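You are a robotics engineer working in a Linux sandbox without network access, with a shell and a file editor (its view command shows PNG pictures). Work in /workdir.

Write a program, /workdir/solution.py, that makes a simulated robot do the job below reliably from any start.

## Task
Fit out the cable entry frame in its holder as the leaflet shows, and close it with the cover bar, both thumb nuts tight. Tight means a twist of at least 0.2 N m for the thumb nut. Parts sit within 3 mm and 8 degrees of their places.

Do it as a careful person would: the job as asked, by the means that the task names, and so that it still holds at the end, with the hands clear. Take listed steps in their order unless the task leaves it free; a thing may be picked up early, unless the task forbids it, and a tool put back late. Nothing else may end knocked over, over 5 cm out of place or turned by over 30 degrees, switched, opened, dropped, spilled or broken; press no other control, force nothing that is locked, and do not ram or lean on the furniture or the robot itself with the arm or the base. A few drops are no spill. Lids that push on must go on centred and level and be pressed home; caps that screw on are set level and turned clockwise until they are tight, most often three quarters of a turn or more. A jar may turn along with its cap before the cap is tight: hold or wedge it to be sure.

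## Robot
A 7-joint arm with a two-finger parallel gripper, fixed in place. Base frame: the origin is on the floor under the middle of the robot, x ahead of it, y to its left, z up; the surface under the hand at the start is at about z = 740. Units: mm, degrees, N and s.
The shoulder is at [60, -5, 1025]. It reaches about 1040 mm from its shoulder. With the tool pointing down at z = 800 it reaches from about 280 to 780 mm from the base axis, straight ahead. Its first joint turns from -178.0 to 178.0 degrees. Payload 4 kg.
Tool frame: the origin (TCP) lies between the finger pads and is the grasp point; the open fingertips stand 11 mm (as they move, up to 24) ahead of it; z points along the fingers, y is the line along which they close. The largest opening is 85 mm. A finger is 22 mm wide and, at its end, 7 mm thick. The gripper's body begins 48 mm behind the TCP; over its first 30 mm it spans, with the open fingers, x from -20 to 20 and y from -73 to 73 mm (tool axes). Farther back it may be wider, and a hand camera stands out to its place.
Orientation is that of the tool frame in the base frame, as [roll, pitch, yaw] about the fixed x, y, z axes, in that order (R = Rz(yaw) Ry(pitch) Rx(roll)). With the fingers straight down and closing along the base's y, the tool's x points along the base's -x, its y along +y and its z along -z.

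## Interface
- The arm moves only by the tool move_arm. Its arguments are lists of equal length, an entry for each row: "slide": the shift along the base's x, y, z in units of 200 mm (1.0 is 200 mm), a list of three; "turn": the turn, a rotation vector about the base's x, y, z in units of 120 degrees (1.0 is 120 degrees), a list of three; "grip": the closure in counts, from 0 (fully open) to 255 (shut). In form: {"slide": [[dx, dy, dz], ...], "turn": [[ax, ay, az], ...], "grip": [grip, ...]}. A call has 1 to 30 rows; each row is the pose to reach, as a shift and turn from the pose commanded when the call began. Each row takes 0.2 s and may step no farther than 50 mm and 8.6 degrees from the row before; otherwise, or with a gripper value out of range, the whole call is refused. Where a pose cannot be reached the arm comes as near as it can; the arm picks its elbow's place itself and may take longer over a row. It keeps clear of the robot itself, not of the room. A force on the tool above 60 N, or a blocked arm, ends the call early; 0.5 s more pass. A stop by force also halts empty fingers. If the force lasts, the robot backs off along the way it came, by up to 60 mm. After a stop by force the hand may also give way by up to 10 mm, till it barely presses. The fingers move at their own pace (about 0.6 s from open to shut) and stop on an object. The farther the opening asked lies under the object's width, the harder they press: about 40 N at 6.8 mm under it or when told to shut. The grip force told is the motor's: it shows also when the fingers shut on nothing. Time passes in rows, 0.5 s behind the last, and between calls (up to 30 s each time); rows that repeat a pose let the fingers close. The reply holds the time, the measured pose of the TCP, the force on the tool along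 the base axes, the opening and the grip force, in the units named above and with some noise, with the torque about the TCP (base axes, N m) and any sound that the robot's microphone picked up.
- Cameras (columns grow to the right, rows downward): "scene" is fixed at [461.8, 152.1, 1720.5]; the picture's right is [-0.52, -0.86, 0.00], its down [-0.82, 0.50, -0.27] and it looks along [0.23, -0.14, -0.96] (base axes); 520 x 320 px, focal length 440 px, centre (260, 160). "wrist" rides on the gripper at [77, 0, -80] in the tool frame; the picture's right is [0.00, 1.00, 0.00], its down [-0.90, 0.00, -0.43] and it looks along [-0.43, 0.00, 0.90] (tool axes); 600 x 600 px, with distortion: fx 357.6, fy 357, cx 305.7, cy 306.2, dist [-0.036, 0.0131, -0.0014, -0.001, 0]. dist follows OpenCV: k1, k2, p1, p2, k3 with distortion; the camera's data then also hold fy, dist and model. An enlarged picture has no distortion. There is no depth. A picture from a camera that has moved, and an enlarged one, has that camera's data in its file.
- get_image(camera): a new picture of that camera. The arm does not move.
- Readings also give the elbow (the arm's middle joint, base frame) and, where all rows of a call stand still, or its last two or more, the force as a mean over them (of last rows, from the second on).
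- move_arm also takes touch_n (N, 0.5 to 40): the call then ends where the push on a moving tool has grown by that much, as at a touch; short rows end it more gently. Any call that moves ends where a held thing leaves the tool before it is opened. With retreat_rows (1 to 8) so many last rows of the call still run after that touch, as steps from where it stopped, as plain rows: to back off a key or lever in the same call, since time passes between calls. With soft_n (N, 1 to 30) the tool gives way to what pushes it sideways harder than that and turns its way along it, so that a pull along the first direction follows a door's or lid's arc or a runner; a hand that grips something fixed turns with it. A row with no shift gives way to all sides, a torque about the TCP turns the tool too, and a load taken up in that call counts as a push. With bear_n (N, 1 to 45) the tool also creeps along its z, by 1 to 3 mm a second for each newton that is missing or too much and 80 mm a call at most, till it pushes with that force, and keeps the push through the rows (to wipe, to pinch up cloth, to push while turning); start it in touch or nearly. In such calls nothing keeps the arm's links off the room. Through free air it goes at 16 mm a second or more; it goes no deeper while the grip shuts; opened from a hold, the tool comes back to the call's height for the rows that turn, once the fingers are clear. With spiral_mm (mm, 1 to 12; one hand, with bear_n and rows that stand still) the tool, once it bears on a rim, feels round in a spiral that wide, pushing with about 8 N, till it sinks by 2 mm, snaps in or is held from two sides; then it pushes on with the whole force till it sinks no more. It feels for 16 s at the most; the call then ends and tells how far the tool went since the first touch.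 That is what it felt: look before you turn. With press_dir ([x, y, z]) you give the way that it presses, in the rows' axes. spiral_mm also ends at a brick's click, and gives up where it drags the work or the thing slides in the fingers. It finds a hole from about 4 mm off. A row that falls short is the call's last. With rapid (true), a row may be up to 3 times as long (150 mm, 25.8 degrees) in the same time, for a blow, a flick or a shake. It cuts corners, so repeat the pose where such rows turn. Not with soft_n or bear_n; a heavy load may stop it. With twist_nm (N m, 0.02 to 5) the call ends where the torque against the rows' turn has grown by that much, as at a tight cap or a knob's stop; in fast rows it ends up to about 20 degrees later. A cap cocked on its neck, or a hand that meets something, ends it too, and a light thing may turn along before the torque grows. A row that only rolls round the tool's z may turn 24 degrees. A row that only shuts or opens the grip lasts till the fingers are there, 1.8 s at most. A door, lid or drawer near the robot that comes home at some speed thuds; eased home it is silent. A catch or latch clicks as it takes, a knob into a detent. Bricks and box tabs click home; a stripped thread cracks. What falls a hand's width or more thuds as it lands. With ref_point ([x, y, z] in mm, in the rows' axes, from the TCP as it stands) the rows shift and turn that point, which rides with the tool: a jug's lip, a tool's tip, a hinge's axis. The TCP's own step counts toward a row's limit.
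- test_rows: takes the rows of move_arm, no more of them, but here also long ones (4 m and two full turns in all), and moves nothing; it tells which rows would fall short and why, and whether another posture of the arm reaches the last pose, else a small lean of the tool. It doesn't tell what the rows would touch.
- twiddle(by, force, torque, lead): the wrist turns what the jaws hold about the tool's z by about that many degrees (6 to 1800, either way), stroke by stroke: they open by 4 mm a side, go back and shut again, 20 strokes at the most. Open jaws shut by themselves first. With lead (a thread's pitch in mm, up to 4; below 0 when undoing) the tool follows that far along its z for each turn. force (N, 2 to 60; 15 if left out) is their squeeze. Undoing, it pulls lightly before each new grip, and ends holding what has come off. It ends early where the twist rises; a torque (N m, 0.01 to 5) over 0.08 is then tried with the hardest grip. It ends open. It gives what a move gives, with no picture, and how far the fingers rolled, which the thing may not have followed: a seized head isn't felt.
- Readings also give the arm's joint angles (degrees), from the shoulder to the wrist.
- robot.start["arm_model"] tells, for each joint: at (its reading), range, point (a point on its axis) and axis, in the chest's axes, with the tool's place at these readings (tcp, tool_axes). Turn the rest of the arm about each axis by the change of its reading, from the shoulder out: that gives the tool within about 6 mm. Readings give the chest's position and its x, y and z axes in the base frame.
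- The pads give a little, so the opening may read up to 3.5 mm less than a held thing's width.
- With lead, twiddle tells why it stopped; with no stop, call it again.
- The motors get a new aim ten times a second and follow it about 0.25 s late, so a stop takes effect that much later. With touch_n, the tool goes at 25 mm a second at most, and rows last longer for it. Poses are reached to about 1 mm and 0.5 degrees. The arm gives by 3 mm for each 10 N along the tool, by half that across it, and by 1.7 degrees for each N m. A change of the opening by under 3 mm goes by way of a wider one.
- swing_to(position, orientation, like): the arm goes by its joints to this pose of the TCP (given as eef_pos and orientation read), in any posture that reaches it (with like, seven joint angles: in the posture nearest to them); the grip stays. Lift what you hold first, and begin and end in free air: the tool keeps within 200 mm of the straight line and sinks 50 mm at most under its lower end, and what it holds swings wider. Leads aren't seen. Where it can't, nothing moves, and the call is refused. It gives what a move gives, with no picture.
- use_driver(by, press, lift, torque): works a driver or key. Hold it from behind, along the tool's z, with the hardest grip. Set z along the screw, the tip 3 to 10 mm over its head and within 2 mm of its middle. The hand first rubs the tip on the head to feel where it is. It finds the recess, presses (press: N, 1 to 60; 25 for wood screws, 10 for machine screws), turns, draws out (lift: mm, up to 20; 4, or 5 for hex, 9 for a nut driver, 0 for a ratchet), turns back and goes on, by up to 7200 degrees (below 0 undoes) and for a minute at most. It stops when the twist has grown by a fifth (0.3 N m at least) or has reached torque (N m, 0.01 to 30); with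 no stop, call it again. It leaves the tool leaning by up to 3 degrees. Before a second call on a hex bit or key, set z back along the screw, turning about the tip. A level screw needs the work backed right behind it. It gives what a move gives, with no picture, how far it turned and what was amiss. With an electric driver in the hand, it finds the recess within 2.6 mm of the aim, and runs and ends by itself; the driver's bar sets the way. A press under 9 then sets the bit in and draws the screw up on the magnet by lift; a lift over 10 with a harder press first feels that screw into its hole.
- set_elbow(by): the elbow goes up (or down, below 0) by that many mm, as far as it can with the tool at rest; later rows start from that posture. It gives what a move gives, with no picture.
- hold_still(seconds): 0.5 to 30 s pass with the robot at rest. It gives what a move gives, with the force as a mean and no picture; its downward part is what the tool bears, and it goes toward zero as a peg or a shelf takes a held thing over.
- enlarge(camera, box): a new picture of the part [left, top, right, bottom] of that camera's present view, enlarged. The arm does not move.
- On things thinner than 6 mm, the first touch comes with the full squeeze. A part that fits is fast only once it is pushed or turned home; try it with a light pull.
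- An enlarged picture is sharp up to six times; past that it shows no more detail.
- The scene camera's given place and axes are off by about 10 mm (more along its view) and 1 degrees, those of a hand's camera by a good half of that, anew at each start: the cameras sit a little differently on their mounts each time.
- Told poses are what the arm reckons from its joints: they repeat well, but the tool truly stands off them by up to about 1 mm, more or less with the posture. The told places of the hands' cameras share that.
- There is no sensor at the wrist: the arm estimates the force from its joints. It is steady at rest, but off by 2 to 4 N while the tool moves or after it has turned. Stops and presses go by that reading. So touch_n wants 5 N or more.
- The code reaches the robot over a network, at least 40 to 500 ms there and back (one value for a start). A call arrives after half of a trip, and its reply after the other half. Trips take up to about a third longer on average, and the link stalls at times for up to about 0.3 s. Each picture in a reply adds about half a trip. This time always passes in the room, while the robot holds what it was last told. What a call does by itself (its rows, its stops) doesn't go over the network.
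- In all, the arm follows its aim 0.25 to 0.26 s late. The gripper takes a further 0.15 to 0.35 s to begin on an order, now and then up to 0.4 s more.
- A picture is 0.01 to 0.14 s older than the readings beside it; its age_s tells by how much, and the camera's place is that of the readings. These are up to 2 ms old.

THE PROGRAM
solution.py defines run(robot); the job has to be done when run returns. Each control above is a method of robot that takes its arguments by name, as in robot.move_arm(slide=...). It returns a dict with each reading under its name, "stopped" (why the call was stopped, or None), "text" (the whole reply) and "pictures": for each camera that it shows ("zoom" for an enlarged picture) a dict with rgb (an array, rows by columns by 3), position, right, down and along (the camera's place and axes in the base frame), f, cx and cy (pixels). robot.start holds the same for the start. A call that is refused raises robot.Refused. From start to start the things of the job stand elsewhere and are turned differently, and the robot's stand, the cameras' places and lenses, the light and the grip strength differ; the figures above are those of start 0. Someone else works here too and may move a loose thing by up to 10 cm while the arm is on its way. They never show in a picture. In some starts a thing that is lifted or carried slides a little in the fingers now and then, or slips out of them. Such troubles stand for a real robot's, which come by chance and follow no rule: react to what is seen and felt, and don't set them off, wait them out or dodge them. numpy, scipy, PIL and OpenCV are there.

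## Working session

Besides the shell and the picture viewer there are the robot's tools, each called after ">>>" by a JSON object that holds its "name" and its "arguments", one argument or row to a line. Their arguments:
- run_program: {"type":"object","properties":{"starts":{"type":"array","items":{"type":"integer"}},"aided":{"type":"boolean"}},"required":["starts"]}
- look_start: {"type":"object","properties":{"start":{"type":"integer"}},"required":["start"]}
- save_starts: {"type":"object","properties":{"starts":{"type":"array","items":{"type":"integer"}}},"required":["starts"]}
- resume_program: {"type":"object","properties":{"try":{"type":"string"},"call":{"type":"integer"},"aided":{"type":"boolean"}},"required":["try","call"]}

Start 0 reads:
time: 0.0
eef_pos: [406.7, 186.4, 1018.9]
orientation: [-180.0, 0.0, -179.8]
ft_force: [0.0, 0.0, 0.0]
torque: [0.0, 0.0, 0.0]
grip_width: 85.2
gripper_force: 0.0
joint angles: [-0.4, 17.1, -37.4, 95.3, 10.9, 71.2, 140.9]
elbow: [179.9, -7.0, 1428.0]
chest position: [0.0, -0.0, 1024.7]
chest axes: [[1.0, -0.0002, 0.0], [0.0002, 1.0, 0.0], [0.0, 0.0, 1.0]]
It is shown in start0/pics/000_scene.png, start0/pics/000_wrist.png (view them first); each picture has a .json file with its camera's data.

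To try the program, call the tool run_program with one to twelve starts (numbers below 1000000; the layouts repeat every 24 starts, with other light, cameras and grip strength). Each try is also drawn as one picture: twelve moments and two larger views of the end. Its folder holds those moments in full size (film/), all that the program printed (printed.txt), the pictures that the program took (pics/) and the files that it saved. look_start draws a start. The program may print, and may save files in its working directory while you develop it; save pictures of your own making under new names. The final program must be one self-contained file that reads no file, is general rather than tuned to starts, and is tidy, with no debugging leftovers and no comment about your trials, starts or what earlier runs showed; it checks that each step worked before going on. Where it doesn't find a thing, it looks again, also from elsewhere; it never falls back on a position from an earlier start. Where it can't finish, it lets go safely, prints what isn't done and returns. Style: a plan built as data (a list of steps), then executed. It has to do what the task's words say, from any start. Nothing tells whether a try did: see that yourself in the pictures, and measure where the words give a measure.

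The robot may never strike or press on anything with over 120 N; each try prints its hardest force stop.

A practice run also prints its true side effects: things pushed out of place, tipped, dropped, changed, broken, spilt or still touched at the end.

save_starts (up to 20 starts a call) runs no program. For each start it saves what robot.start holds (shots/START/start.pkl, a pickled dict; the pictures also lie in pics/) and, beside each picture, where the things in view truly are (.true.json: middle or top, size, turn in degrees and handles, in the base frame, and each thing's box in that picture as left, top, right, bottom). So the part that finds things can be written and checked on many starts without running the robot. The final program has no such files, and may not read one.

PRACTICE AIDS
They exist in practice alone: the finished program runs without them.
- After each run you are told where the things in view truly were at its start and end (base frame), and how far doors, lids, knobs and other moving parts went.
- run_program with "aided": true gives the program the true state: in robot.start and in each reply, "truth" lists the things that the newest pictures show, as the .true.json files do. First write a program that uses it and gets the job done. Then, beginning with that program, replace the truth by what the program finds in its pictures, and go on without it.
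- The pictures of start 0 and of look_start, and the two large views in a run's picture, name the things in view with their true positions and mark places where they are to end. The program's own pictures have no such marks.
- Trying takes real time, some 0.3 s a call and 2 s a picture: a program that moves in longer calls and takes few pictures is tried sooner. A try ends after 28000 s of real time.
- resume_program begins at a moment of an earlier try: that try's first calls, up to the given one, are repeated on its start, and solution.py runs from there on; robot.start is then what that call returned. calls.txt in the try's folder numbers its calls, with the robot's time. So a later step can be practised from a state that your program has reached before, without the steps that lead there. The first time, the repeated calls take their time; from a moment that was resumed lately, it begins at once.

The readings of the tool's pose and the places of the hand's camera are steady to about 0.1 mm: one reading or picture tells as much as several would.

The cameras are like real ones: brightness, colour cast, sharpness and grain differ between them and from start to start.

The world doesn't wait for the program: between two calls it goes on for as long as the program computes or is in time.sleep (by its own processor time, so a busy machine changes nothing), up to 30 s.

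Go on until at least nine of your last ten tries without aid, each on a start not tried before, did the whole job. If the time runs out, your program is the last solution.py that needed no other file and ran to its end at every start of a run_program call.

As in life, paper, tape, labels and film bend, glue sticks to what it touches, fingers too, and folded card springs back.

```bash
cd /workdir; ls -laR . | head -50; cat start0/pics/*.json; nproc; python3 -c "import cv2,scipy,numpy;print(cv2.__version__,scipy.__version__,numpy.__version__)"
```

```text
.:
total 16
drwxr-xr-x  4 agent agent 4096 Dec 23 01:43 .
drwxr-xr-x 22 root  root  4096 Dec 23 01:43 ..
drwxr-xr-x  2 agent agent 4096 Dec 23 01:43 pics
drwxr-xr-x  3 agent agent 4096 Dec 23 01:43 start0

./pics:
total 8
drwxr-xr-x 2 agent agent 4096 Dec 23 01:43 .
drwxr-xr-x 4 agent agent 4096 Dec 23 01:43 ..

./start0:
total 12
drwxr-xr-x 3 agent agent 4096 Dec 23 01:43 .
drwxr-xr-x 4 agent agent 4096 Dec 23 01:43 ..
drwxr-xr-x 2 agent agent 4096 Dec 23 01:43 pics

./start0/pics:
total 604
drwxr-xr-x 2 agent agent   4096 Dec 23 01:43 .
drwxr-xr-x 3 agent agent   4096 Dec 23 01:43 ..
-rw-r--r-- 1 agent agent    196 Jan  1  1970 000_scene.json
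-rw-r--r-- 1 agent agent 248684 Jan  1  1970 000_scene.png
-rw-r--r-- 1 agent agent    268 Jan  1  1970 000_wrist.json
-rw-r--r-- 1 agent agent 348235 Jan  1  1970 000_wrist.png
{"position": [461.8, 152.1, 1720.5], "right": [-0.5177, -0.8555, 0.0], "down": [-0.8236, 0.4984, -0.2706], "along": [0.2315, -0.1401, -0.9627], "f": 439.6, "cx": 260.0, "cy": 160.0, "age_s": 0.02}{"position": [329.8, 186.9, 1099.9], "right": [-0.0022, 1.0, 0.0003], "down": [0.9024, 0.0019, 0.431], "along": [0.431, 0.0012, -0.9024], "f": 357.6, "cx": 305.7, "cy": 306.2, "fy": 357.0, "dist": [-0.036, 0.0131, -0.0014, -0.001, 0], "model": "radial", "age_s": 0.02}2
4.12.0 1.16.1 2.3.5
```

View /workdir/start0/pics/000_scene.png

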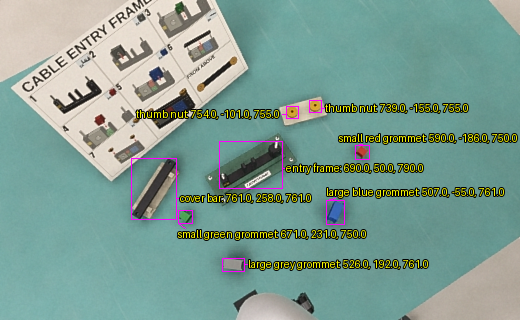

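View /workdir/start0/pics/000_wrist.png

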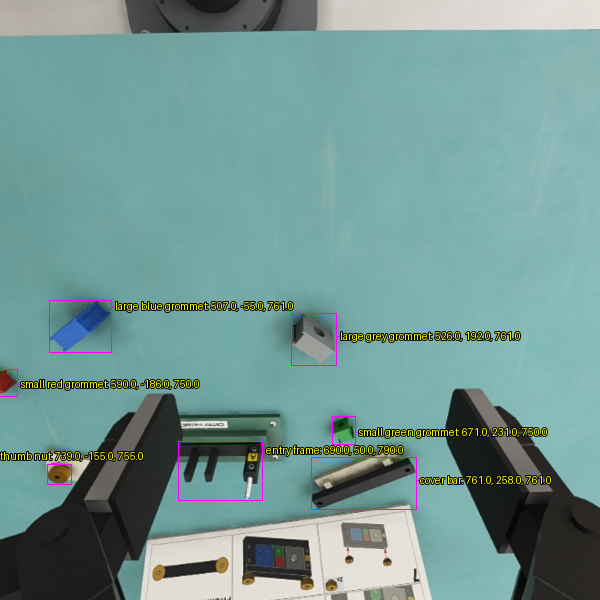

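>>> {"name": "save_starts", "arguments": {
  "starts": [0,1,2,3,4,5,6,7,8,9,10,11]
}}

```text
shots/0: start.pkl, pics/000_scene.true.json, pics/000_wrist.true.json
shots/1: start.pkl, pics/000_scene.true.json, pics/000_wrist.true.json
shots/2: start.pkl, pics/000_scene.true.json, pics/000_wrist.true.json
shots/3: start.pkl, pics/000_scene.true.json, pics/000_wrist.true.json
shots/4: start.pkl, pics/000_scene.true.json, pics/000_wrist.true.json
shots/5: start.pkl, pics/000_scene.true.json, pics/000_wrist.true.json
shots/6: start.pkl, pics/000_scene.true.json, pics/000_wrist.true.json
shots/7: start.pkl, pics/000_scene.true.json, pics/000_wrist.true.json
shots/8: start.pkl, pics/000_scene.true.json, pics/000_wrist.true.json
shots/9: start.pkl, pics/000_scene.true.json, pics/000_wrist.true.json
shots/10: start.pkl, pics/000_scene.true.json, pics/000_wrist.true.json
shots/11: start.pkl, pics/000_scene.true.json, pics/000_wrist.true.json
```

>>> {"name": "look_start", "arguments": {
  "start": 1
}}

```text
time: 0.0
eef_pos: [469.6, 254.2, 1073.2]
orientation: [179.9, 0.0, 180.0]
ft_force: [0.0, 0.0, 0.0]
torque: [0.0, 0.0, 0.0]
grip_width: 85.3
gripper_force: 0.1
joint angles: [19.2, 25.1, -20.6, 70.9, 8.6, 85.4, 141.3]
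elbow: [229.0, 53.0, 1406.9]
chest position: [-0.1, 0.0, 1024.9]
chest axes: [[1.0, -0.0002, 0.0], [0.0002, 1.0, 0.0], [0.0, 0.0, 1.0]]
pictures: runs/002_start1/pics/000_scene.png, runs/002_start1/pics/000_wrist.png
```

```bash
cd /workdir; cat shots/0/pics/000_scene.true.json; echo; python3 -c "
import pickle
d=pickle.load(open('shots/0/start.pkl','rb'))
for k,v in d.items():
    if k=='pictures':
        for c,p in v.items(): print(c,{a:(b if a!='rgb' else b.shape) for a,b in p.items()})
    else: print(k,v)
"; ls shots/0/pics
```

```text
{"time_s": 0.0, "things": [{"name": "large grey grommet", "centre": [526.0, 192.0, 761.0], "size": [42.0, 20.0, 42.0], "yaw": -128.0, "tilt": 0, "foot_top_z": [740.0, 782.0], "box": [222, 258, 244, 271]}, {"name": "large blue grommet", "centre": [507.0, -55.0, 761.0], "size": [42.0, 20.0, 42.0], "yaw": -56.0, "tilt": 0, "foot_top_z": [740.0, 782.0], "box": [326, 200, 344, 224]}, {"name": "small green grommet", "centre": [671.0, 231.0, 750.0], "size": [21.0, 20.0, 21.0], "yaw": -65.0, "tilt": 0, "foot_top_z": [740.0, 761.0], "box": [178, 210, 192, 223]}, {"name": "small red grommet", "centre": [590.0, -186.0, 750.0], "size": [21.0, 20.0, 21.0], "yaw": -72.0, "tilt": 0, "foot_top_z": [740.0, 761.0], "box": [355, 145, 369, 159]}, {"name": "cover bar", "centre": [761.0, 258.0, 761.0], "size": [148.0, 20.0, 11.0], "yaw": -61.0, "tilt": 0, "foot_top_z": [756.0, 767.0], "box": [131, 158, 176, 219]}, {"name": "thumb nut", "centre": [754.0, -101.0, 755.0], "size": [26.0, 26.0, 15.0], "yaw": -106.0, "tilt": 0, "foot_top_z": [748.0, 763.0], "box": [286, 106, 298, 118]}, {"name": "thumb nut", "centre": [739.0, -155.0, 755.0], "size": [26.0, 26.0, 15.0], "yaw": -106.0, "tilt": 0, "foot_top_z": [748.0, 763.0], "box": [309, 100, 321, 112]}, {"name":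 "entry frame", "centre": [690.0, 50.0, 790.0], "size": [148.0, 20.0, 84.0], "yaw": -90.0, "tilt": 0, "foot_top_z": [748.0, 832.0], "box": [219, 141, 282, 188]}]}
stopped None
text time: 0.0
eef_pos: [406.7, 186.4, 1018.9]
orientation: [-180.0, 0.0, -179.8]
ft_force: [0.0, 0.0, 0.0]
torque: [0.0, 0.0, 0.0]
grip_width: 85.2
gripper_force: 0.0
joint angles: [-0.4, 17.1, -37.4, 95.3, 10.9, 71.2, 140.9]
elbow: [179.9, -7.0, 1428.0]
chest position: [0.0, -0.0, 1024.7]
chest axes: [[1.0, -0.0002, 0.0], [0.0002, 1.0, 0.0], [0.0, 0.0, 1.0]]
time 0.0
eef_pos [406.7, 186.4, 1018.9]
orientation [-180.0, 0.0, -179.8]
ft_force [0.0, 0.0, 0.0]
torque [0.0, 0.0, 0.0]
grip_width 85.2
gripper_force 0.0
joint angles [-0.4, 17.1, -37.4, 95.3, 10.9, 71.2, 140.9]
elbow [179.9, -7.0, 1428.0]
chest position [0.0, -0.0, 1024.7]
chest axes [[1.0, -0.0002, 0.0], [0.0002, 1.0, 0.0], [0.0, 0.0, 1.0]]
scene {'position': array([ 461.8,  152.1, 1720.5]), 'right': array([-0.5177, -0.8555,  0.    ]), 'down': array([-0.8236,  0.4984, -0.2706]), 'along': array([ 0.2315, -0.1401, -0.9627]), 'f': 439.6, 'cx': 260.0, 'cy': 160.0, 'age_s': 0.02, 'rgb': (320, 520, 3)}
wrist {'position': array([ 329.8,  186.9, 1099.9]), 'right': array([-2.2e-03,  1.0e+00,  3.0e-04]), 'down': array([0.9024, 0.0019, 0.431 ]), 'along': array([ 0.431 ,  0.0012, -0.9024]), 'f': 357.6, 'cx': 305.7, 'cy': 306.2, 'fy': 357.0, 'dist': array([-0.036 ,  0.0131, -0.0014, -0.001 ,  0.    ]), 'model': 'radial', 'age_s': 0.02, 'rgb': (600, 600, 3)}
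arm_model {'at': [-0.36, 17.11, -37.36, 95.32, 10.86, 71.25, 140.87], 'range': [[-175.0, 175.0], [-126.0, 126.0], [-175.0, 175.0], [2.0, 145.0], [-175.0, 175.0], [-117.0, 117.0], [-175.0, 175.0]], 'point': [[60.0, 0.0, -128.4], [60.0, -5.4, 0.0], [121.8, -12.1, 201.1], [180.0, -7.4, 403.3], [329.1, 122.6, 337.4], [406.6, 186.3, 303.4], [406.5, 186.4, 135.9]], 'axis': [[0.0, 0.0, 1.0], [0.0063, 1.0, 0.0], [-0.2941, 0.0018, -0.9558], [-0.575, 0.7984, 0.1785], [-0.7329, -0.5997, 0.3214], [-0.6333, 0.7739, 0.0], [-0.0001, -0.0001, 1.0]], 'slides': [False, False, False, False, False, False, False], 'tcp': [406.5, 186.5, -6.1], 'tool_axes': [[-1.0, -0.0029, 0.0], [-0.0029, 1.0, 0.0001], [0.0001, 0.0001, -1.0]]}
000_scene.json
000_scene.png
000_scene.true.json
000_wrist.json
000_wrist.png
000_wrist.true.json
```

View /workdir/runs/002_start1/pics/000_scene.png

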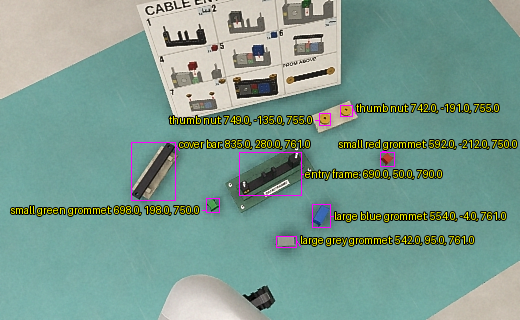

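View /workdir/runs/002_start1/pics/000_wrist.png

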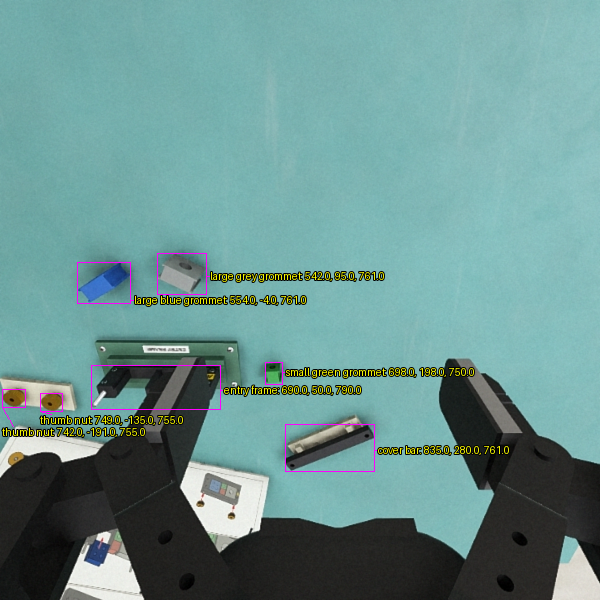

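>>> {"name": "save_starts", "arguments": {
  "starts": [12,13,14,15,16,17,18,19,20,21,22,23]
}}

```text
shots/12: start.pkl, pics/000_scene.true.json, pics/000_wrist.true.json
shots/13: start.pkl, pics/000_scene.true.json, pics/000_wrist.true.json
shots/14: start.pkl, pics/000_scene.true.json, pics/000_wrist.true.json
shots/15: start.pkl, pics/000_scene.true.json, pics/000_wrist.true.json
shots/16: start.pkl, pics/000_scene.true.json, pics/000_wrist.true.json
shots/17: start.pkl, pics/000_scene.true.json, pics/000_wrist.true.json
shots/18: start.pkl, pics/000_scene.true.json, pics/000_wrist.true.json
shots/19: start.pkl, pics/000_scene.true.json, pics/000_wrist.true.json
shots/20: start.pkl, pics/000_scene.true.json, pics/000_wrist.true.json
shots/21: start.pkl, pics/000_scene.true.json, pics/000_wrist.true.json
shots/22: start.pkl, pics/000_scene.true.json, pics/000_wrist.true.json
shots/23: start.pkl, pics/000_scene.true.json, pics/000_wrist.true.json
```

```bash
cd /workdir; cat > survey.py <<'E'
import pickle,json,numpy as np,cv2
from scipy.spatial.transform import Rotation as R
S=[];W=[]
for s in range(24):
    d=pickle.load(open(f'shots/{s}/start.pkl','rb'))
    t=json.load(open(f'shots/{s}/pics/000_scene.true.json'))['things']
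    w=d['pictures']['wrist'];sc=d['pictures']['scene']
    Rt=R.from_euler('xyz',d['orientation'],degrees=True).as_matrix()
    print(s,'eef',d['eef_pos'],d['orientation'],'chest',d['chest position'],'cam',np.round(Rt.T@(w['position']-d['eef_pos']),1),np.round(Rt.T@w['along'],2),np.round(Rt.T@w['right'],2),w['f'],w['rgb'].shape,'| scene',sc['position'],sc['f'],sc['rgb'].shape)
    print('    ',' '.join(f"{x['name'].replace(' grommet','')}:{x['centre']}{x['yaw']}{x['size'] if s<3 else ''}" for x in t).replace('.0',''))
    S.append(sc['rgb']);W.append(cv2.resize(w['rgb'],(400,400)))
for k in range(2):
    cv2.imwrite(f'pics/sc{k}.png',np.vstack([np.hstack(S[k*12+i*3:k*12+i*3+3]) for i in range(4)])[...,::-1])
    cv2.imwrite(f'pics/wr{k}.png',np.vstack([np.hstack(W[k*12+i*4:k*12+i*4+4]) for i in range(3)])[...,::-1])
E
python3 survey.py
```

```text
0 eef [406.7, 186.4, 1018.9] [-180.0, 0.0, -179.8] chest [0.0, -0.0, 1024.7] cam [ 76.9   0.8 -81. ] [-0.43 -0.    0.9 ] [-0.  1. -0.] 357.6 (600, 600, 3) | scene [ 461.8  152.1 1720.5] 439.6 (320, 520, 3)
     large grey:[526, 192, 761]-128[42, 20, 42] large blue:[507, -55, 761]-56[42, 20, 42] small green:[671, 231, 750]-65[21, 20, 21] small red:[590, -186, 750]-72[21, 20, 21] cover bar:[761, 258, 761]-61[148, 20, 11] thumb nut:[754, -101, 755]-106[26, 26, 15] thumb nut:[739, -155, 755]-106[26, 26, 15] entry frame:[690, 50, 790]-90[148, 20, 84]
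1 eef [469.6, 254.2, 1073.2] [179.9, 0.0, 180.0] chest [-0.1, 0.0, 1024.9] cam [ 72.9   0.9 -72.3] [-0.43 -0.    0.9 ] [-0.  1.  0.] 357.6 (600, 600, 3) | scene [ 486.4  185.  1736. ] 439.6 (320, 520, 3)
     large grey:[542, 95, 761]-118[42, 20, 42] large blue:[554, -4, 761]-61[42, 20, 42] small green:[698, 198, 750]-85[21, 20, 21] small red:[592, -212, 750]-77[21, 20, 21] cover bar:[835, 280, 761]-60[148, 20, 11] thumb nut:[749, -135, 755]-97[26, 26, 15] thumb nut:[742, -191, 755]-97[26, 26, 15] entry frame:[690, 50, 790]-90[148, 20, 84]
2 eef [427.6, 85.0, 1065.0] [-180.0, 0.0, -180.0] chest [-0.1, 0.1, 1024.7] cam [ 77.9   0.3 -81. ] [-0.43  0.    0.9 ] [0. 1. 0.] 357.6 (600, 600, 3) | scene [ 397.2 -108.9 1728.5] 439.6 (320, 520, 3)
     large grey:[527, 126, 761]-80[42, 20, 42] large blue:[641, -116, 761]-121[42, 20, 42] small green:[729, 188, 750]-123[21, 20, 21] small red:[507, -154, 750]-97[21, 20, 21] cover bar:[726, 304, 761]-58[148, 20, 11] thumb nut:[780, -149, 755]-120[26, 26, 15] thumb nut:[752, -198, 755]-120[26, 26, 15] entry frame:[690, 50, 790]-90[148, 20, 84]
3 eef [453.3, -321.8, 1028.3] [-179.9, -0.1, 179.9] chest [-0.2, 0.2, 1024.6] cam [ 77.9   0.1 -81.5] [-0.43 -0.    0.9 ] [-0.  1.  0.] 357.6 (600, 600, 3) | scene [4.6010e+02 4.0000e-01 1.7745e+03] 375.1 (320, 520, 3)
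     large grey:[595, 123, 761]-100 large blue:[555, -16, 761]-95 small green:[558, 302, 750]-103 small red:[616, -195, 750]-89 cover bar:[782, 281, 761]-74 thumb nut:[699, -152, 755]-66 thumb nut:[722, -203, 755]-66 nut board:[711, -178, 748]-66
4 eef [449.8, 51.7, 1037.1] [-180.0, 0.0, -180.0] chest [-0.1, 0.2, 1024.8] cam [ 75.8  -0.4 -81.3] [-0.43  0.    0.9 ] [0. 1. 0.] 357.6 (600, 600, 3) | scene [ 495.3  -48.  1723.7] 359.0 (320, 520, 3)
     large grey:[644, 222, 761]-126 large blue:[657, -139, 761]-104 small green:[604, 308, 750]-58 small red:[611, -130, 750]-63 cover bar:[769, 279, 761]-102 thumb nut:[762, -160, 755]-121 thumb nut:[733, -208, 755]-121 entry frame:[690, 50, 790]-90
5 eef [329.3, 321.0, 1108.9] [179.9, 0.0, -180.0] chest [-0.1, 0.0, 1024.8] cam [ 77.7  -0.7 -81.3] [-0.43 -0.    0.9 ] [-0.  1.  0.] 357.6 (600, 600, 3) | scene [ 441.9    3.2 1763.1] 363.8 (320, 520, 3)
     large grey:[590, 188, 761]-85 large blue:[563, 15, 761]-111 small green:[659, 247, 750]-96 small red:[556, -192, 750]-91 cover bar:[748, 278, 761]-116 thumb nut:[743, -131, 755]-116 thumb nut:[718, -181, 755]-116
6 eef [353.2, 295.2, 1065.1] [179.9, 0.0, -179.9] chest [-0.0, -0.1, 1024.8] cam [ 77.8   0.5 -81.4] [-0.43 -0.    0.9 ] [-0.  1.  0.] 357.6 (600, 600, 3) | scene [ 448.1  -39.1 1773.9] 419.1 (320, 520, 3)
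     large grey:[600, 184, 761]-98 large blue:[599, -112, 761]-108 small green:[601, 336, 750]-116 small red:[551, -125, 750]-73 cover bar:[803, 180, 761]-121 thumb nut:[733, -158, 755]-80 thumb nut:[743, -213, 755]-80
7 eef [420.7, 193.9, 1068.4] [179.8, 0.0, 179.9] chest [-0.1, 0.0, 1024.8] cam [ 77.3  -1.1 -81.7] [-0.43 -0.    0.9 ] [0. 1. 0.] 357.6 (600, 600, 3) | scene [ 416.8    9.6 1708. ] 364.3 (320, 520, 3)
     large grey:[535, 134, 761]-127 large blue:[541, -90, 761]-101 small green:[627, 343, 750]-97 small red:[617, -145, 750]-121 cover bar:[730, 243, 761]-101 thumb nut:[753, -100, 755]-79 thumb nut:[763, -155, 755]-79 entry frame:[690, 50, 790]-90
8 eef [450.1, 93.6, 1112.8] [180.0, 0.0, 179.9] chest [-0.1, 0.0, 1024.7] cam [ 77.4   1.2 -81.1] [-0.43  0.    0.9 ] [-0.  1. -0.] 357.6 (600, 600, 3) | scene [ 275.4 -625.6 1343.4] 439.6 (320, 520, 3)
     large grey:[574, 120, 761]-85 large blue:[766, -30, 761]-114 small green:[563, 284, 750]-124 small red:[519, -75, 750]-106 cover bar:[750, 290, 761]-95 thumb nut:[709, -155, 755]-58 thumb nut:[738, -202, 755]-58 entry frame:[690, 50, 790]-90
9 eef [459.2, -31.3, 1071.8] [179.9, 0.1, 179.9] chest [0.0, -0.1, 1024.9] cam [ 76.8  -0.8 -81. ] [-0.43 -0.    0.9 ] [-0.  1.  0.] 357.6 (600, 600, 3) | scene [ 484.5 1063.4 1577.9] 439.6 (320, 520, 3)
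     large grey:[612, 134, 761]-124 large blue:[587, -59, 761]-94 small green:[623, 306, 750]-118 small red:[583, -155, 750]-102 cover bar:[731, 237, 761]-71 thumb nut:[756, -115, 755]-96 thumb nut:[751, -171, 755]-96 entry frame:[690, 50, 790]-90
10 eef [429.8, 162.7, 1112.5] [-180.0, 0.0, 180.0] chest [0.2, 0.0, 1024.7] cam [ 77.3  -0.8 -81.1] [-0.43  0.    0.9 ] [ 0.  1. -0.] 357.6 (600, 600, 3) | scene [ 503.2  152.7 1819.4] 390.1 (320, 520, 3)
     large grey:[611, 95, 761]-76 large blue:[509, -47, 761]-74 small green:[535, 226, 750]-78 small red:[671, -138, 750]-122 cover bar:[697, 243, 761]-91 thumb nut:[754, -155, 755]-60 thumb nut:[783, -203, 755]-60 entry frame:[690, 50, 790]-90
11 eef [461.5, -24.0, 1063.4] [180.0, 0.1, 179.9] chest [0.2, 0.0, 1024.7] cam [ 76.2  -0.1 -81.1] [-0.43 -0.    0.9 ] [-0.  1.  0.] 357.6 (600, 600, 3) | scene [ 460.7  139.6 1760.7] 335.5 (320, 520, 3)
     large grey:[559, 162, 761]-124 large blue:[580, -32, 761]-127 small green:[622, 274, 750]-107 small red:[553, -206, 750]-71 cover bar:[764, 194, 761]-73 thumb nut:[789, -8, 755]-88 thumb nut:[791, -64, 755]-88 entry frame:[690, 50, 790]-90
12 eef [504.9, 91.6, 1057.6] [180.0, -0.1, 180.0] chest [0.0, -0.1, 1025.0] cam [ 77.8  -0.2 -81.4] [-0.43 -0.    0.9 ] [-0.  1. -0.] 357.6 (600, 600, 3) | scene [ 385.3 -461.9 1550.8] 439.6 (320, 520, 3)
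     large grey:[615, 172, 761]-83 large blue:[573, -70, 761]-86 small green:[594, 242, 750]-82 small red:[639, -104, 750]-101 cover bar:[823, 150, 761]-91 thumb nut:[699, -133, 755]-85 thumb nut:[704, -189, 755]-85 entry frame:[690, 50, 790]-90 nut board:[702, -161, 748]-85 bar rest:[823, 150, 748]-91
13 eef [503.2, -73.0, 1036.8] [180.0, 0.0, 179.9] chest [-0.0, -0.1, 1024.8] cam [ 76.4   0.7 -81.1] [-0.43 -0.    0.9 ] [-0.  1.  0.] 357.6 (600, 600, 3) | scene [ 426.5 -137.6 1746.5] 430.4 (320, 520, 3)
     large grey:[683, 243, 761]-112 large blue:[562, -20, 761]-81 small green:[585, 191, 750]-97 small red:[524, -172, 750]-94 cover bar:[779, 265, 761]-91 thumb nut:[731, -144, 755]-69 thumb nut:[751, -197, 755]-69 entry frame:[690, 50, 790]-90 nut board:[741, -170, 748]-69
14 eef [459.7, -11.2, 1075.8] [180.0, 0.1, 179.9] chest [0.1, -0.2, 1024.7] cam [ 77.6   0.7 -81.4] [-0.43  0.    0.9 ] [-0.  1. -0.] 357.6 (600, 600, 3) | scene [ 459.4  -93.3 1724.7] 439.6 (320, 520, 3)
     large grey:[602, 80, 761]-94 large blue:[570, -119, 761]-114 small green:[687, 282, 750]-86 small red:[669, -231, 750]-122 cover bar:[773, 250, 761]-76 thumb nut:[787, -42, 755]-95 thumb nut:[782, -98, 755]-95 entry frame:[690, 50, 790]-90
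15 eef [459.1, -24.2, 1028.9] [180.0, 0.0, -180.0] chest [-0.0, -0.0, 1024.8] cam [ 76.8  -0.6 -81.1] [-0.43 -0.    0.9 ] [-0.  1. -0.] 357.6 (600, 600, 3) | scene [ 399.1  -83.3 1775.4] 416.5 (320, 520, 3)
     large grey:[594, 209, 761]-85 large blue:[646, -140, 761]-84 small green:[552, 322, 750]-105 small red:[556, -198, 750]-68 cover bar:[751, 218, 761]-62 thumb nut:[717, -174, 755]-53 thumb nut:[751, -219, 755]-53 entry frame:[690, 50, 790]-90 nut board:[734, -197, 748]-53
16 eef [319.6, 330.7, 1062.9] [-180.0, 0.0, 180.0] chest [-0.0, 0.1, 1024.9] cam [ 77.7   0.5 -81.1] [-0.43 -0.    0.9 ] [-0.  1. -0.] 357.6 (600, 600, 3) | scene [ 401.9  234.8 1749.3] 338.4 (320, 520, 3)
     large grey:[708, 201, 761]-94 large blue:[598, 6, 761]-69 small green:[644, 337, 750]-67 small red:[609, -189, 750]-130 cover bar:[832, 207, 761]-127 thumb nut:[733, -120, 755]-119 thumb nut:[706, -169, 755]-119
17 eef [282.5, 362.4, 1011.4] [-179.9, -0.1, -179.9] chest [-0.0, -0.0, 1024.7] cam [ 77.5   0.4 -81.4] [-0.43  0.    0.9 ] [-0.  1. -0.] 357.6 (600, 600, 3) | scene [ 415.6  -15.3 1762.6] 395.8 (320, 520, 3)
     large grey:[525, 157, 761]-73 large blue:[572, -48, 761]-62 small green:[576, 302, 750]-71 small red:[607, -143, 750]-113 cover bar:[711, 280, 761]-111 thumb nut:[752, -113, 755]-107 thumb nut:[736, -167, 755]-107
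18 eef [459.8, -17.4, 1093.4] [-180.0, 0.1, 179.9] chest [-0.1, 0.2, 1024.9] cam [ 77.3  -1.  -81.2] [-0.43 -0.    0.9 ] [0. 1. 0.] 357.6 (600, 600, 3) | scene [ 500.3  355.8 1695.4] 294.6 (320, 520, 3)
     large grey:[512, 184, 761]-121 large blue:[592, -88, 761]-79 small green:[637, 305, 750]-72 small red:[628, -176, 750]-114 cover bar:[738, 304, 761]-54 thumb nut:[715, -179, 755]-99 thumb nut:[707, -234, 755]-99 entry frame:[690, 50, 790]-90
19 eef [518.0, -154.3, 1007.2] [180.0, 0.0, -180.0] chest [-0.0, 0.1, 1024.6] cam [ 76.2   0.1 -77.8] [-0.43 -0.    0.9 ] [-0.  1. -0.] 357.6 (600, 600, 3) | scene [ 273.8  445.2 1629.8] 386.7 (320, 520, 3)
     large grey:[582, 155, 761]-80 large blue:[616, -119, 761]-90 small green:[573, 238, 750]-72 small red:[531, -104, 750]-57 cover bar:[799, 301, 761]-85 thumb nut:[746, -168, 755]-99 thumb nut:[737, -224, 755]-99 nut board:[741, -196, 748]-99 entry frame:[690, 50, 790]-90
20 eef [392.7, -202.3, 1112.6] [180.0, 0.0, -180.0] chest [-0.1, -0.1, 1024.7] cam [ 76.3  -0.8 -81.2] [-0.43  0.    0.9 ] [ 0.  1. -0.] 357.6 (600, 600, 3) | scene [ 438.1   -6.2 1717.1] 439.6 (320, 520, 3)
     large grey:[636, 230, 761]-92 large blue:[546, 5, 761]-123 small green:[588, 213, 750]-120 small red:[610, -227, 750]-62 cover bar:[720, 236, 761]-85 thumb nut:[754, -121, 755]-109 thumb nut:[736, -174, 755]-109
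21 eef [462.4, 298.1, 1019.2] [-180.0, 0.0, 180.0] chest [0.1, -0.0, 1024.7] cam [ 76.2  -0.3 -81. ] [-0.43 -0.    0.9 ] [-0.  1.  0.] 357.6 (600, 600, 3) | scene [ 512.7 -190.5 1790.2] 385.4 (320, 520, 3)
     large grey:[529, 145, 761]-62 large blue:[522, -74, 761]-66 small green:[657, 337, 750]-58 small red:[664, -172, 750]-92 cover bar:[763, 234, 761]-94 thumb nut:[759, -110, 755]-114 thumb nut:[736, -161, 755]-114 bar rest:[763, 234, 748]-94 entry frame:[690, 50, 790]-90
22 eef [540.9, 53.8, 1005.9] [180.0, 0.0, -180.0] chest [0.2, 0.2, 1024.9] cam [ 76.1   0.3 -81. ] [-0.43 -0.    0.9 ] [0. 1. 0.] 357.6 (600, 600, 3) | scene [ 359.4  629.  1467.6] 439.6 (320, 520, 3)
     large grey:[567, 117, 761]-116 large blue:[652, -129, 761]-62 small green:[704, 230, 750]-115 small red:[589, -96, 750]-100 cover bar:[809, 247, 761]-117 thumb nut:[758, -105, 755]-110 thumb nut:[739, -158, 755]-110 entry frame:[690, 50, 790]-90 nut board:[748, -131, 748]-110 bar rest:[809, 247, 748]-117 leaflet:[928, -67, 873]-98
23 eef [507.3, -194.8, 1004.8] [180.0, 0.0, 180.0] chest [0.0, -0.0, 1024.8] cam [ 73.9   0.7 -73.6] [-0.43  0.    0.9 ] [ 0.  1. -0.] 357.6 (600, 600, 3) | scene [ 320.8  215.6 1705.3] 323.8 (320, 520, 3)
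     large grey:[543, 108, 761]-120 large blue:[515, -23, 761]-105 small green:[575, 320, 750]-125 small red:[519, -197, 750]-108 cover bar:[790, 276, 761]-83 thumb nut:[720, -117, 755]-80 thumb nut:[731, -172, 755]-80 nut board:[725, -144, 748]-80 entry frame:[690, 50, 790]-90
```

View /workdir/pics/sc0.png

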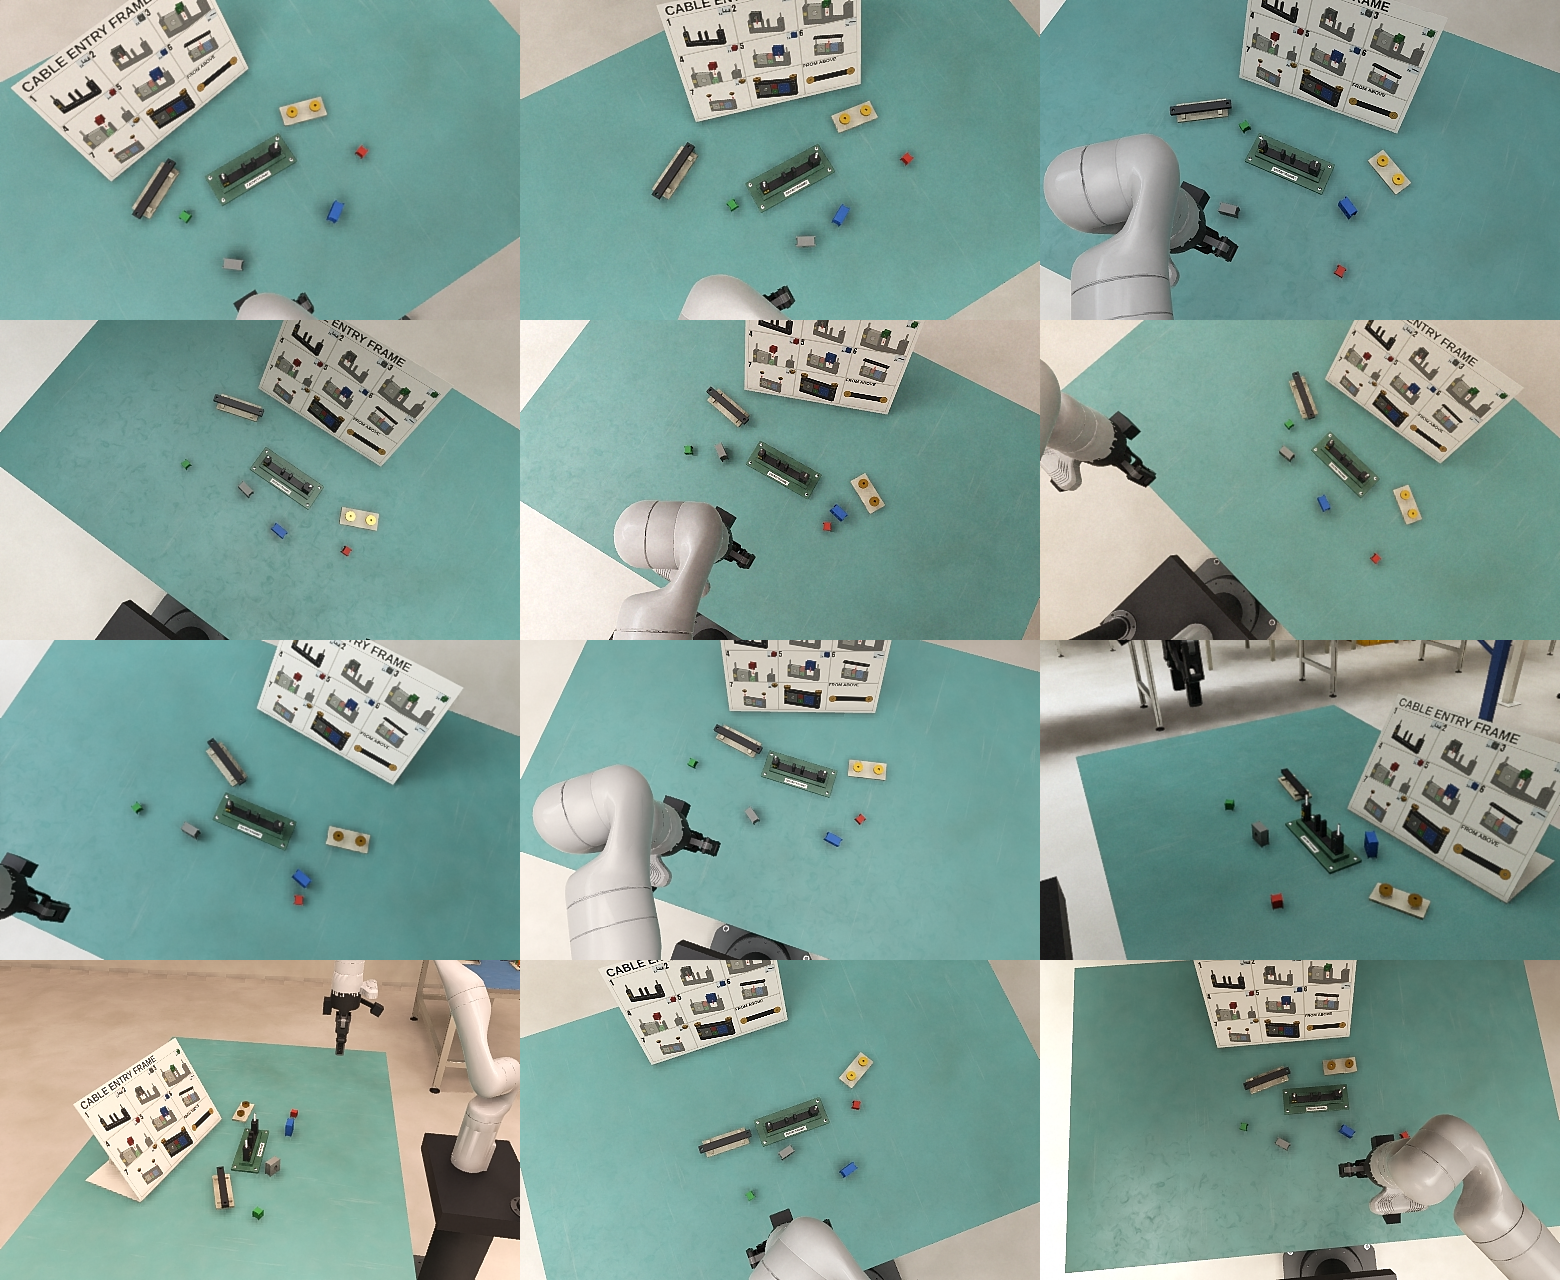

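View /workdir/pics/sc1.png

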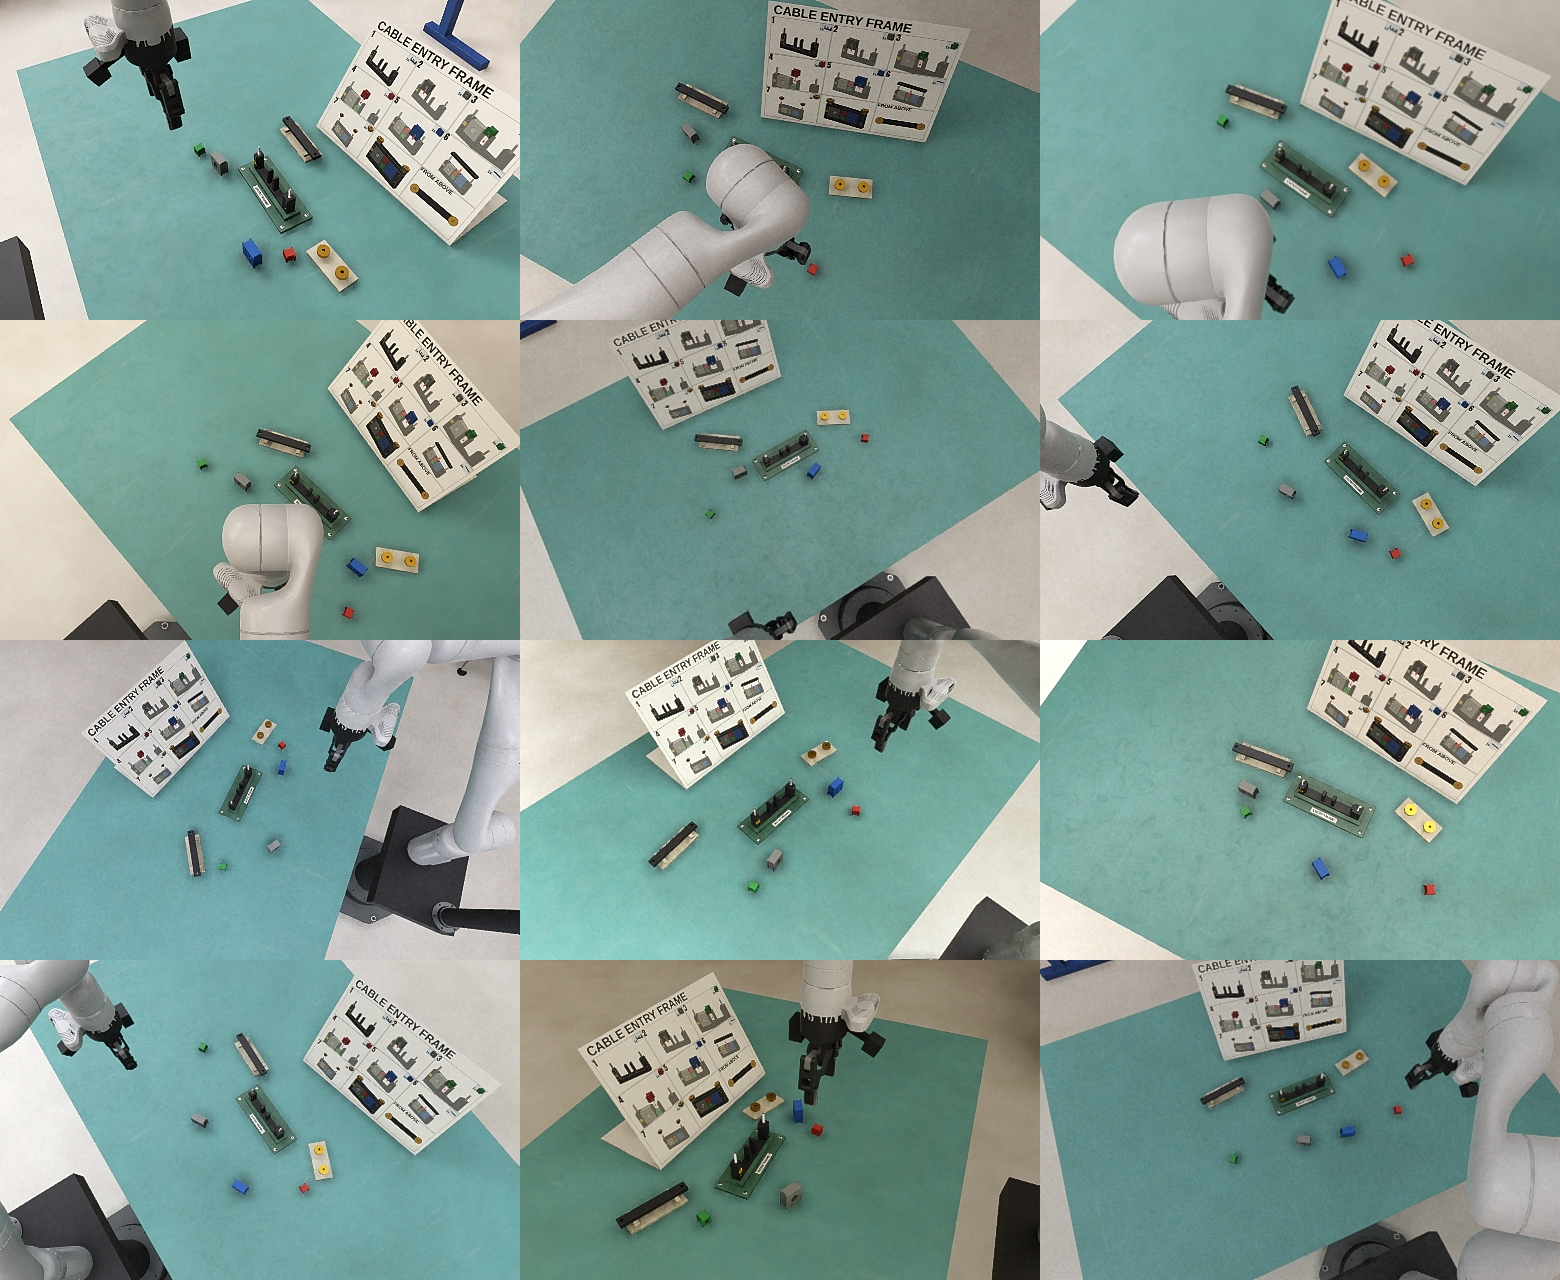

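```bash
cd /workdir; cat > base.py <<'E'
import numpy as np, cv2, pickle
from scipy.spatial.transform import Rotation as Rot
DOWN = np.array([[-1.,0,0],[0,1,0],[0,0,-1]])
def down(yaw=0, lean=0):
    return Rot.from_euler('z',yaw,degrees=True).as_matrix() @ Rot.from_euler('y',-lean,degrees=True).as_matrix() @ DOWN
class Arm:
    def __init__(s, robot, grip=0):
        s.r=robot; s.last=robot.start; s.grip=grip; s.sync()
    def sync(s):
        s.p=np.array(s.last['eef_pos'],float); s.R=Rot.from_euler('xyz',s.last['orientation'],degrees=True).as_matrix()
    def go(s,p=None,R=None,grip=None,step=40,hold=0,**kw):
        p=s.p if p is None else np.array(p,float); R=s.R if R is None else R
        if grip is not None: s.grip=grip
        d=p-s.p; rv=Rot.from_matrix(R@s.R.T).as_rotvec(degrees=True)
        n=int(max(1,np.ceil(np.linalg.norm(d)/step),np.ceil(np.linalg.norm(rv)/8)))
        f=[(i+1)/n for i in range(n)]+[1]*hold
        s.last=s.r.move_arm(slide=[(d*k/200).tolist() for k in f],turn=[(rv*k/120).tolist() for k in f],grip=[s.grip]*len(f),**kw)
        s.p,s.R=p,R
        if s.last['stopped']: s.sync()
        return s.last
def save(name,pic):
    pickle.dump(pic,open(name+'.pkl','wb')); cv2.imwrite(name+'.png',pic['rgb'][...,::-1])
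E
cat base.py > solution.py; cat >> solution.py <<'E'
def run(robot):
    a=Arm(robot)
    r=a.go([600,100,1080],down(0,35)); print(r['text'],r.keys(),r['pictures'].keys())
    save('leaf',robot.get_image(camera='wrist')['pictures']['wrist'])
    r=robot.enlarge(camera='scene',box=[0,0,260,190]); print(r['text']); save('leafz',r['pictures']['zoom'])
    print({k:(v if k!='rgb' else v.shape) for k,v in r['pictures']['zoom'].items()})
    r=a.go([630,130,930],down(0,35))
    save('leaf2',robot.get_image(camera='wrist')['pictures']['wrist'])
    r=a.go([680,150,1050],down(0,45))
    save('leaf3',robot.get_image(camera='wrist')['pictures']['wrist'])
    for i,b in enumerate([[100,150,300,350],[300,150,500,350],[100,300,300,500],[300,300,500,500]]):
        save(f'leaf3z{i}',robot.enlarge(camera='wrist',box=b)['pictures']['zoom'])
    r=a.go([690,50,880],down(0,0)); print(r['text'])
    save('fr1',robot.get_image(camera='wrist')['pictures']['wrist'])
    save('fr1z',robot.enlarge(camera='wrist',box=[130,120,480,470])['pictures']['zoom'])
    r=a.go([640,50,860],down(0,30)); print(r['text'])
    save('fr2z',robot.enlarge(camera='wrist',box=[110,50,500,440])['pictures']['zoom'])
    r=a.go([720,50,900],down(0,-25)); print(r['text'])
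    save('fr3z',robot.enlarge(camera='wrist',box=[130,120,480,470])['pictures']['zoom'])
    for n,p,yaw in [('grey',[526,192,830],-38),('blue',[507,-55,830],34),('green',[671,231,820],25),('red',[590,-186,820],18),('bar',[761,258,850],29),('nut',[746,-128,830],-16)]:
        a.go([a.p[0],a.p[1],900])
        a.go([p[0],p[1],900],down(yaw,0))
        r=a.go(p,down(yaw,0)); print(n,r['text'])
        save(n,robot.get_image(camera='wrist')['pictures']['wrist'])
        save(n+'z',robot.enlarge(camera='wrist',box=[205,220,405,420] if n not in('bar','nut') else [130,140,480,490])['pictures']['zoom'])
E
```

```text
(no output)
```

>>> {"name": "run_program", "arguments": {
  "starts": [0]
}}

```text
start 0: the program ran to its end; ended at 50 s after 48 calls; force stops 0; side effects: none; picture: runs/004_start0/film.png
truly, at the start (base frame, mm): large grey grommet middle [526.0, 192.0, 761.0], turned -128.0 degrees; large blue grommet middle [507.0, -55.0, 761.0], turned -56.0 degrees; small green grommet middle [671.0, 231.0, 750.0], turned -65.0 degrees; small red grommet middle [590.0, -186.0, 750.0], turned -72.0 degrees; cover bar middle [761.0, 258.0, 761.0], turned -61.0 degrees; thumb nut middle [754.0, -101.0, 755.0], turned -106.0 degrees; thumb nut middle [739.0, -155.0, 755.0], turned -106.0 degrees; entry frame middle [690.0, 50.0, 790.0], turned -90.0 degrees
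truly, at the end (base frame, mm): large grey grommet middle [526.0, 192.0, 761.0], turned -128.0 degrees; large blue grommet middle [507.0, -55.0, 761.0], turned -56.0 degrees; small green grommet middle [671.0, 231.0, 750.0], turned -65.0 degrees; small red grommet middle [590.0, -186.0, 750.0], turned -72.0 degrees; cover bar middle [761.0, 258.0, 761.0], turned -61.0 degrees; thumb nut middle [754.0, -101.0, 755.0], turned -106.0 degrees; thumb nut middle [739.0, -155.0, 755.0], turned -106.0 degrees; nut board middle [746.0, -128.0, 748.0], turned -106.0 degrees; entry frame middle [690.0, 50.0, 790.0], turned -90.0 degrees; leaflet middle [965.0, 149.0, 873.0], turned -79.0 degrees; bar rest middle [761.0, 258.0, 748.0], turned -61.0 degrees
.8, 820.7]
orientation: [179.9, 11.8, 142.0]
ft_force: [-1.5, -1.7, 1.7]
torque: [0.27, -0.16, 0.24]
grip_width: 85.2
gripper_force: 0.1
joint angles: [26.5, 37.3, -5.3, 101.6, 23.0, 39.0, 93.7]
elbow: [289.8, 109.3, 1360.0]
joints allow a turn about the tool's z of: [340.0, -110.0]
chest position: [0.0, -0.0, 1024.7]
chest axes: [[1.0, 0.0, 0.0], [0.0, 1.0, 0.0], [0.0, 0.0, 1.0]]
blue time: 24.7
eef_pos: [490.0, -56.0, 822.0]
orientation: [-179.9, 11.8, -146.1]
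ft_force: [-1.7, 0.9, -1.9]
torque: [-0.06, -0.22, -0.15]
grip_width: 85.2
gripper_force: 0.0
joint angles: [-56.5, 55.9, -72.0, 114.3, 65.8, 50.9, 166.9]
elbow: [242.0, -293.0, 1266.1]
joints allow a turn about the tool's z of: [360.0, -10.0]
chest position: [0.0, -0.0, 1024.7]
chest axes: [[1.0, 0.0, 0.0], [0.0, 1.0, 0.0], [0.0, 0.0, 1.0]]
green time: 29.8
eef_pos: [653.9, 230.5, 811.3]
orientation: [179.8, 11.9, -154.9]
ft_force: [-0.9, 0.9, -1.8]
torque: [-0.12, -0.16, 0.08]
grip_width: 85.2
gripper_force: 0.1
joint angles: [-6.8, 65.7, -62.7, 75.3, 65.1, 62.6, 145.0]
elbow: [437.1, -54.0, 1202.8]
joints allow a turn about the tool's z of: [360.0, -30.0]
chest position: [0.0, -0.0, 1024.7]
chest axes: [[1.0, 0.0, 0.0], [0.0, 1.0, 0.0], [0.0, 0.0, 1.0]]
red time: 37.3
eef_pos: [572.7, -186.2, 811.2]
orientation: [179.8, 12.0, -161.9]
ft_force: [-2.5, 2.1, -0.9]
torque: [-0.43, -0.29, -0.03]
grip_width: 85.2
gripper_force: 0.0
joint angles: [-60.9, 67.3, -74.3, 92.9, 68.8, 62.6, 171.8]
elbow: [239.0, -342.1, 1192.8]
joints allow a turn about the tool's z of: [360.0, 0.0]
chest position: [0.0, -0.0, 1024.7]
chest axes: [[1.0, 0.0, 0.0], [0.0, 1.0, 0.0], [0.0, 0.0, 1.0]]
bar time: 44.5
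eef_pos: [742.9, 258.2, 841.4]
orientation: [179.9, 11.8, -151.3]
ft_force: [-0.6, 2.5, -0.8]
torque: [-0.51, -0.06, -0.13]
grip_width: 85.2
gripper_force: 0.0
joint angles: [2.6, 73.4, -68.9, 44.5, 66.5, 76.3, 164.8]
elbow: [462.0, 9.0, 1151.1]
joints allow a turn about the tool's z of: [360.0, -10.0]
chest position: [0.0, -0.0, 1024.7]
chest axes: [[1.0, 0.0, 0.0], [0.0, 1.0, 0.0], [0.0, 0.0, 1.0]]
nut time: 49.5
eef_pos: [729.0, -127.5, 821.8]
orientation: [-180.0, 11.8, 163.9]
ft_force: [-0.1, -0.6, -0.6]
torque: [0.04, -0.04, 0.08]
grip_width: 85.2
gripper_force: 0.0
joint angles: [-33.5, 68.9, -63.8, 62.5, 66.2, 69.2, 141.0]
elbow: [380.0, -223.1, 1181.8]
joints allow a turn about the tool's z of: [360.0, -30.0]
chest position: [0.0, -0.0, 1024.7]
chest axes: [[1.0, 0.0, 0.0], [0.0, 1.0, 0.0], [0.0, 0.0, 1.0]]
```

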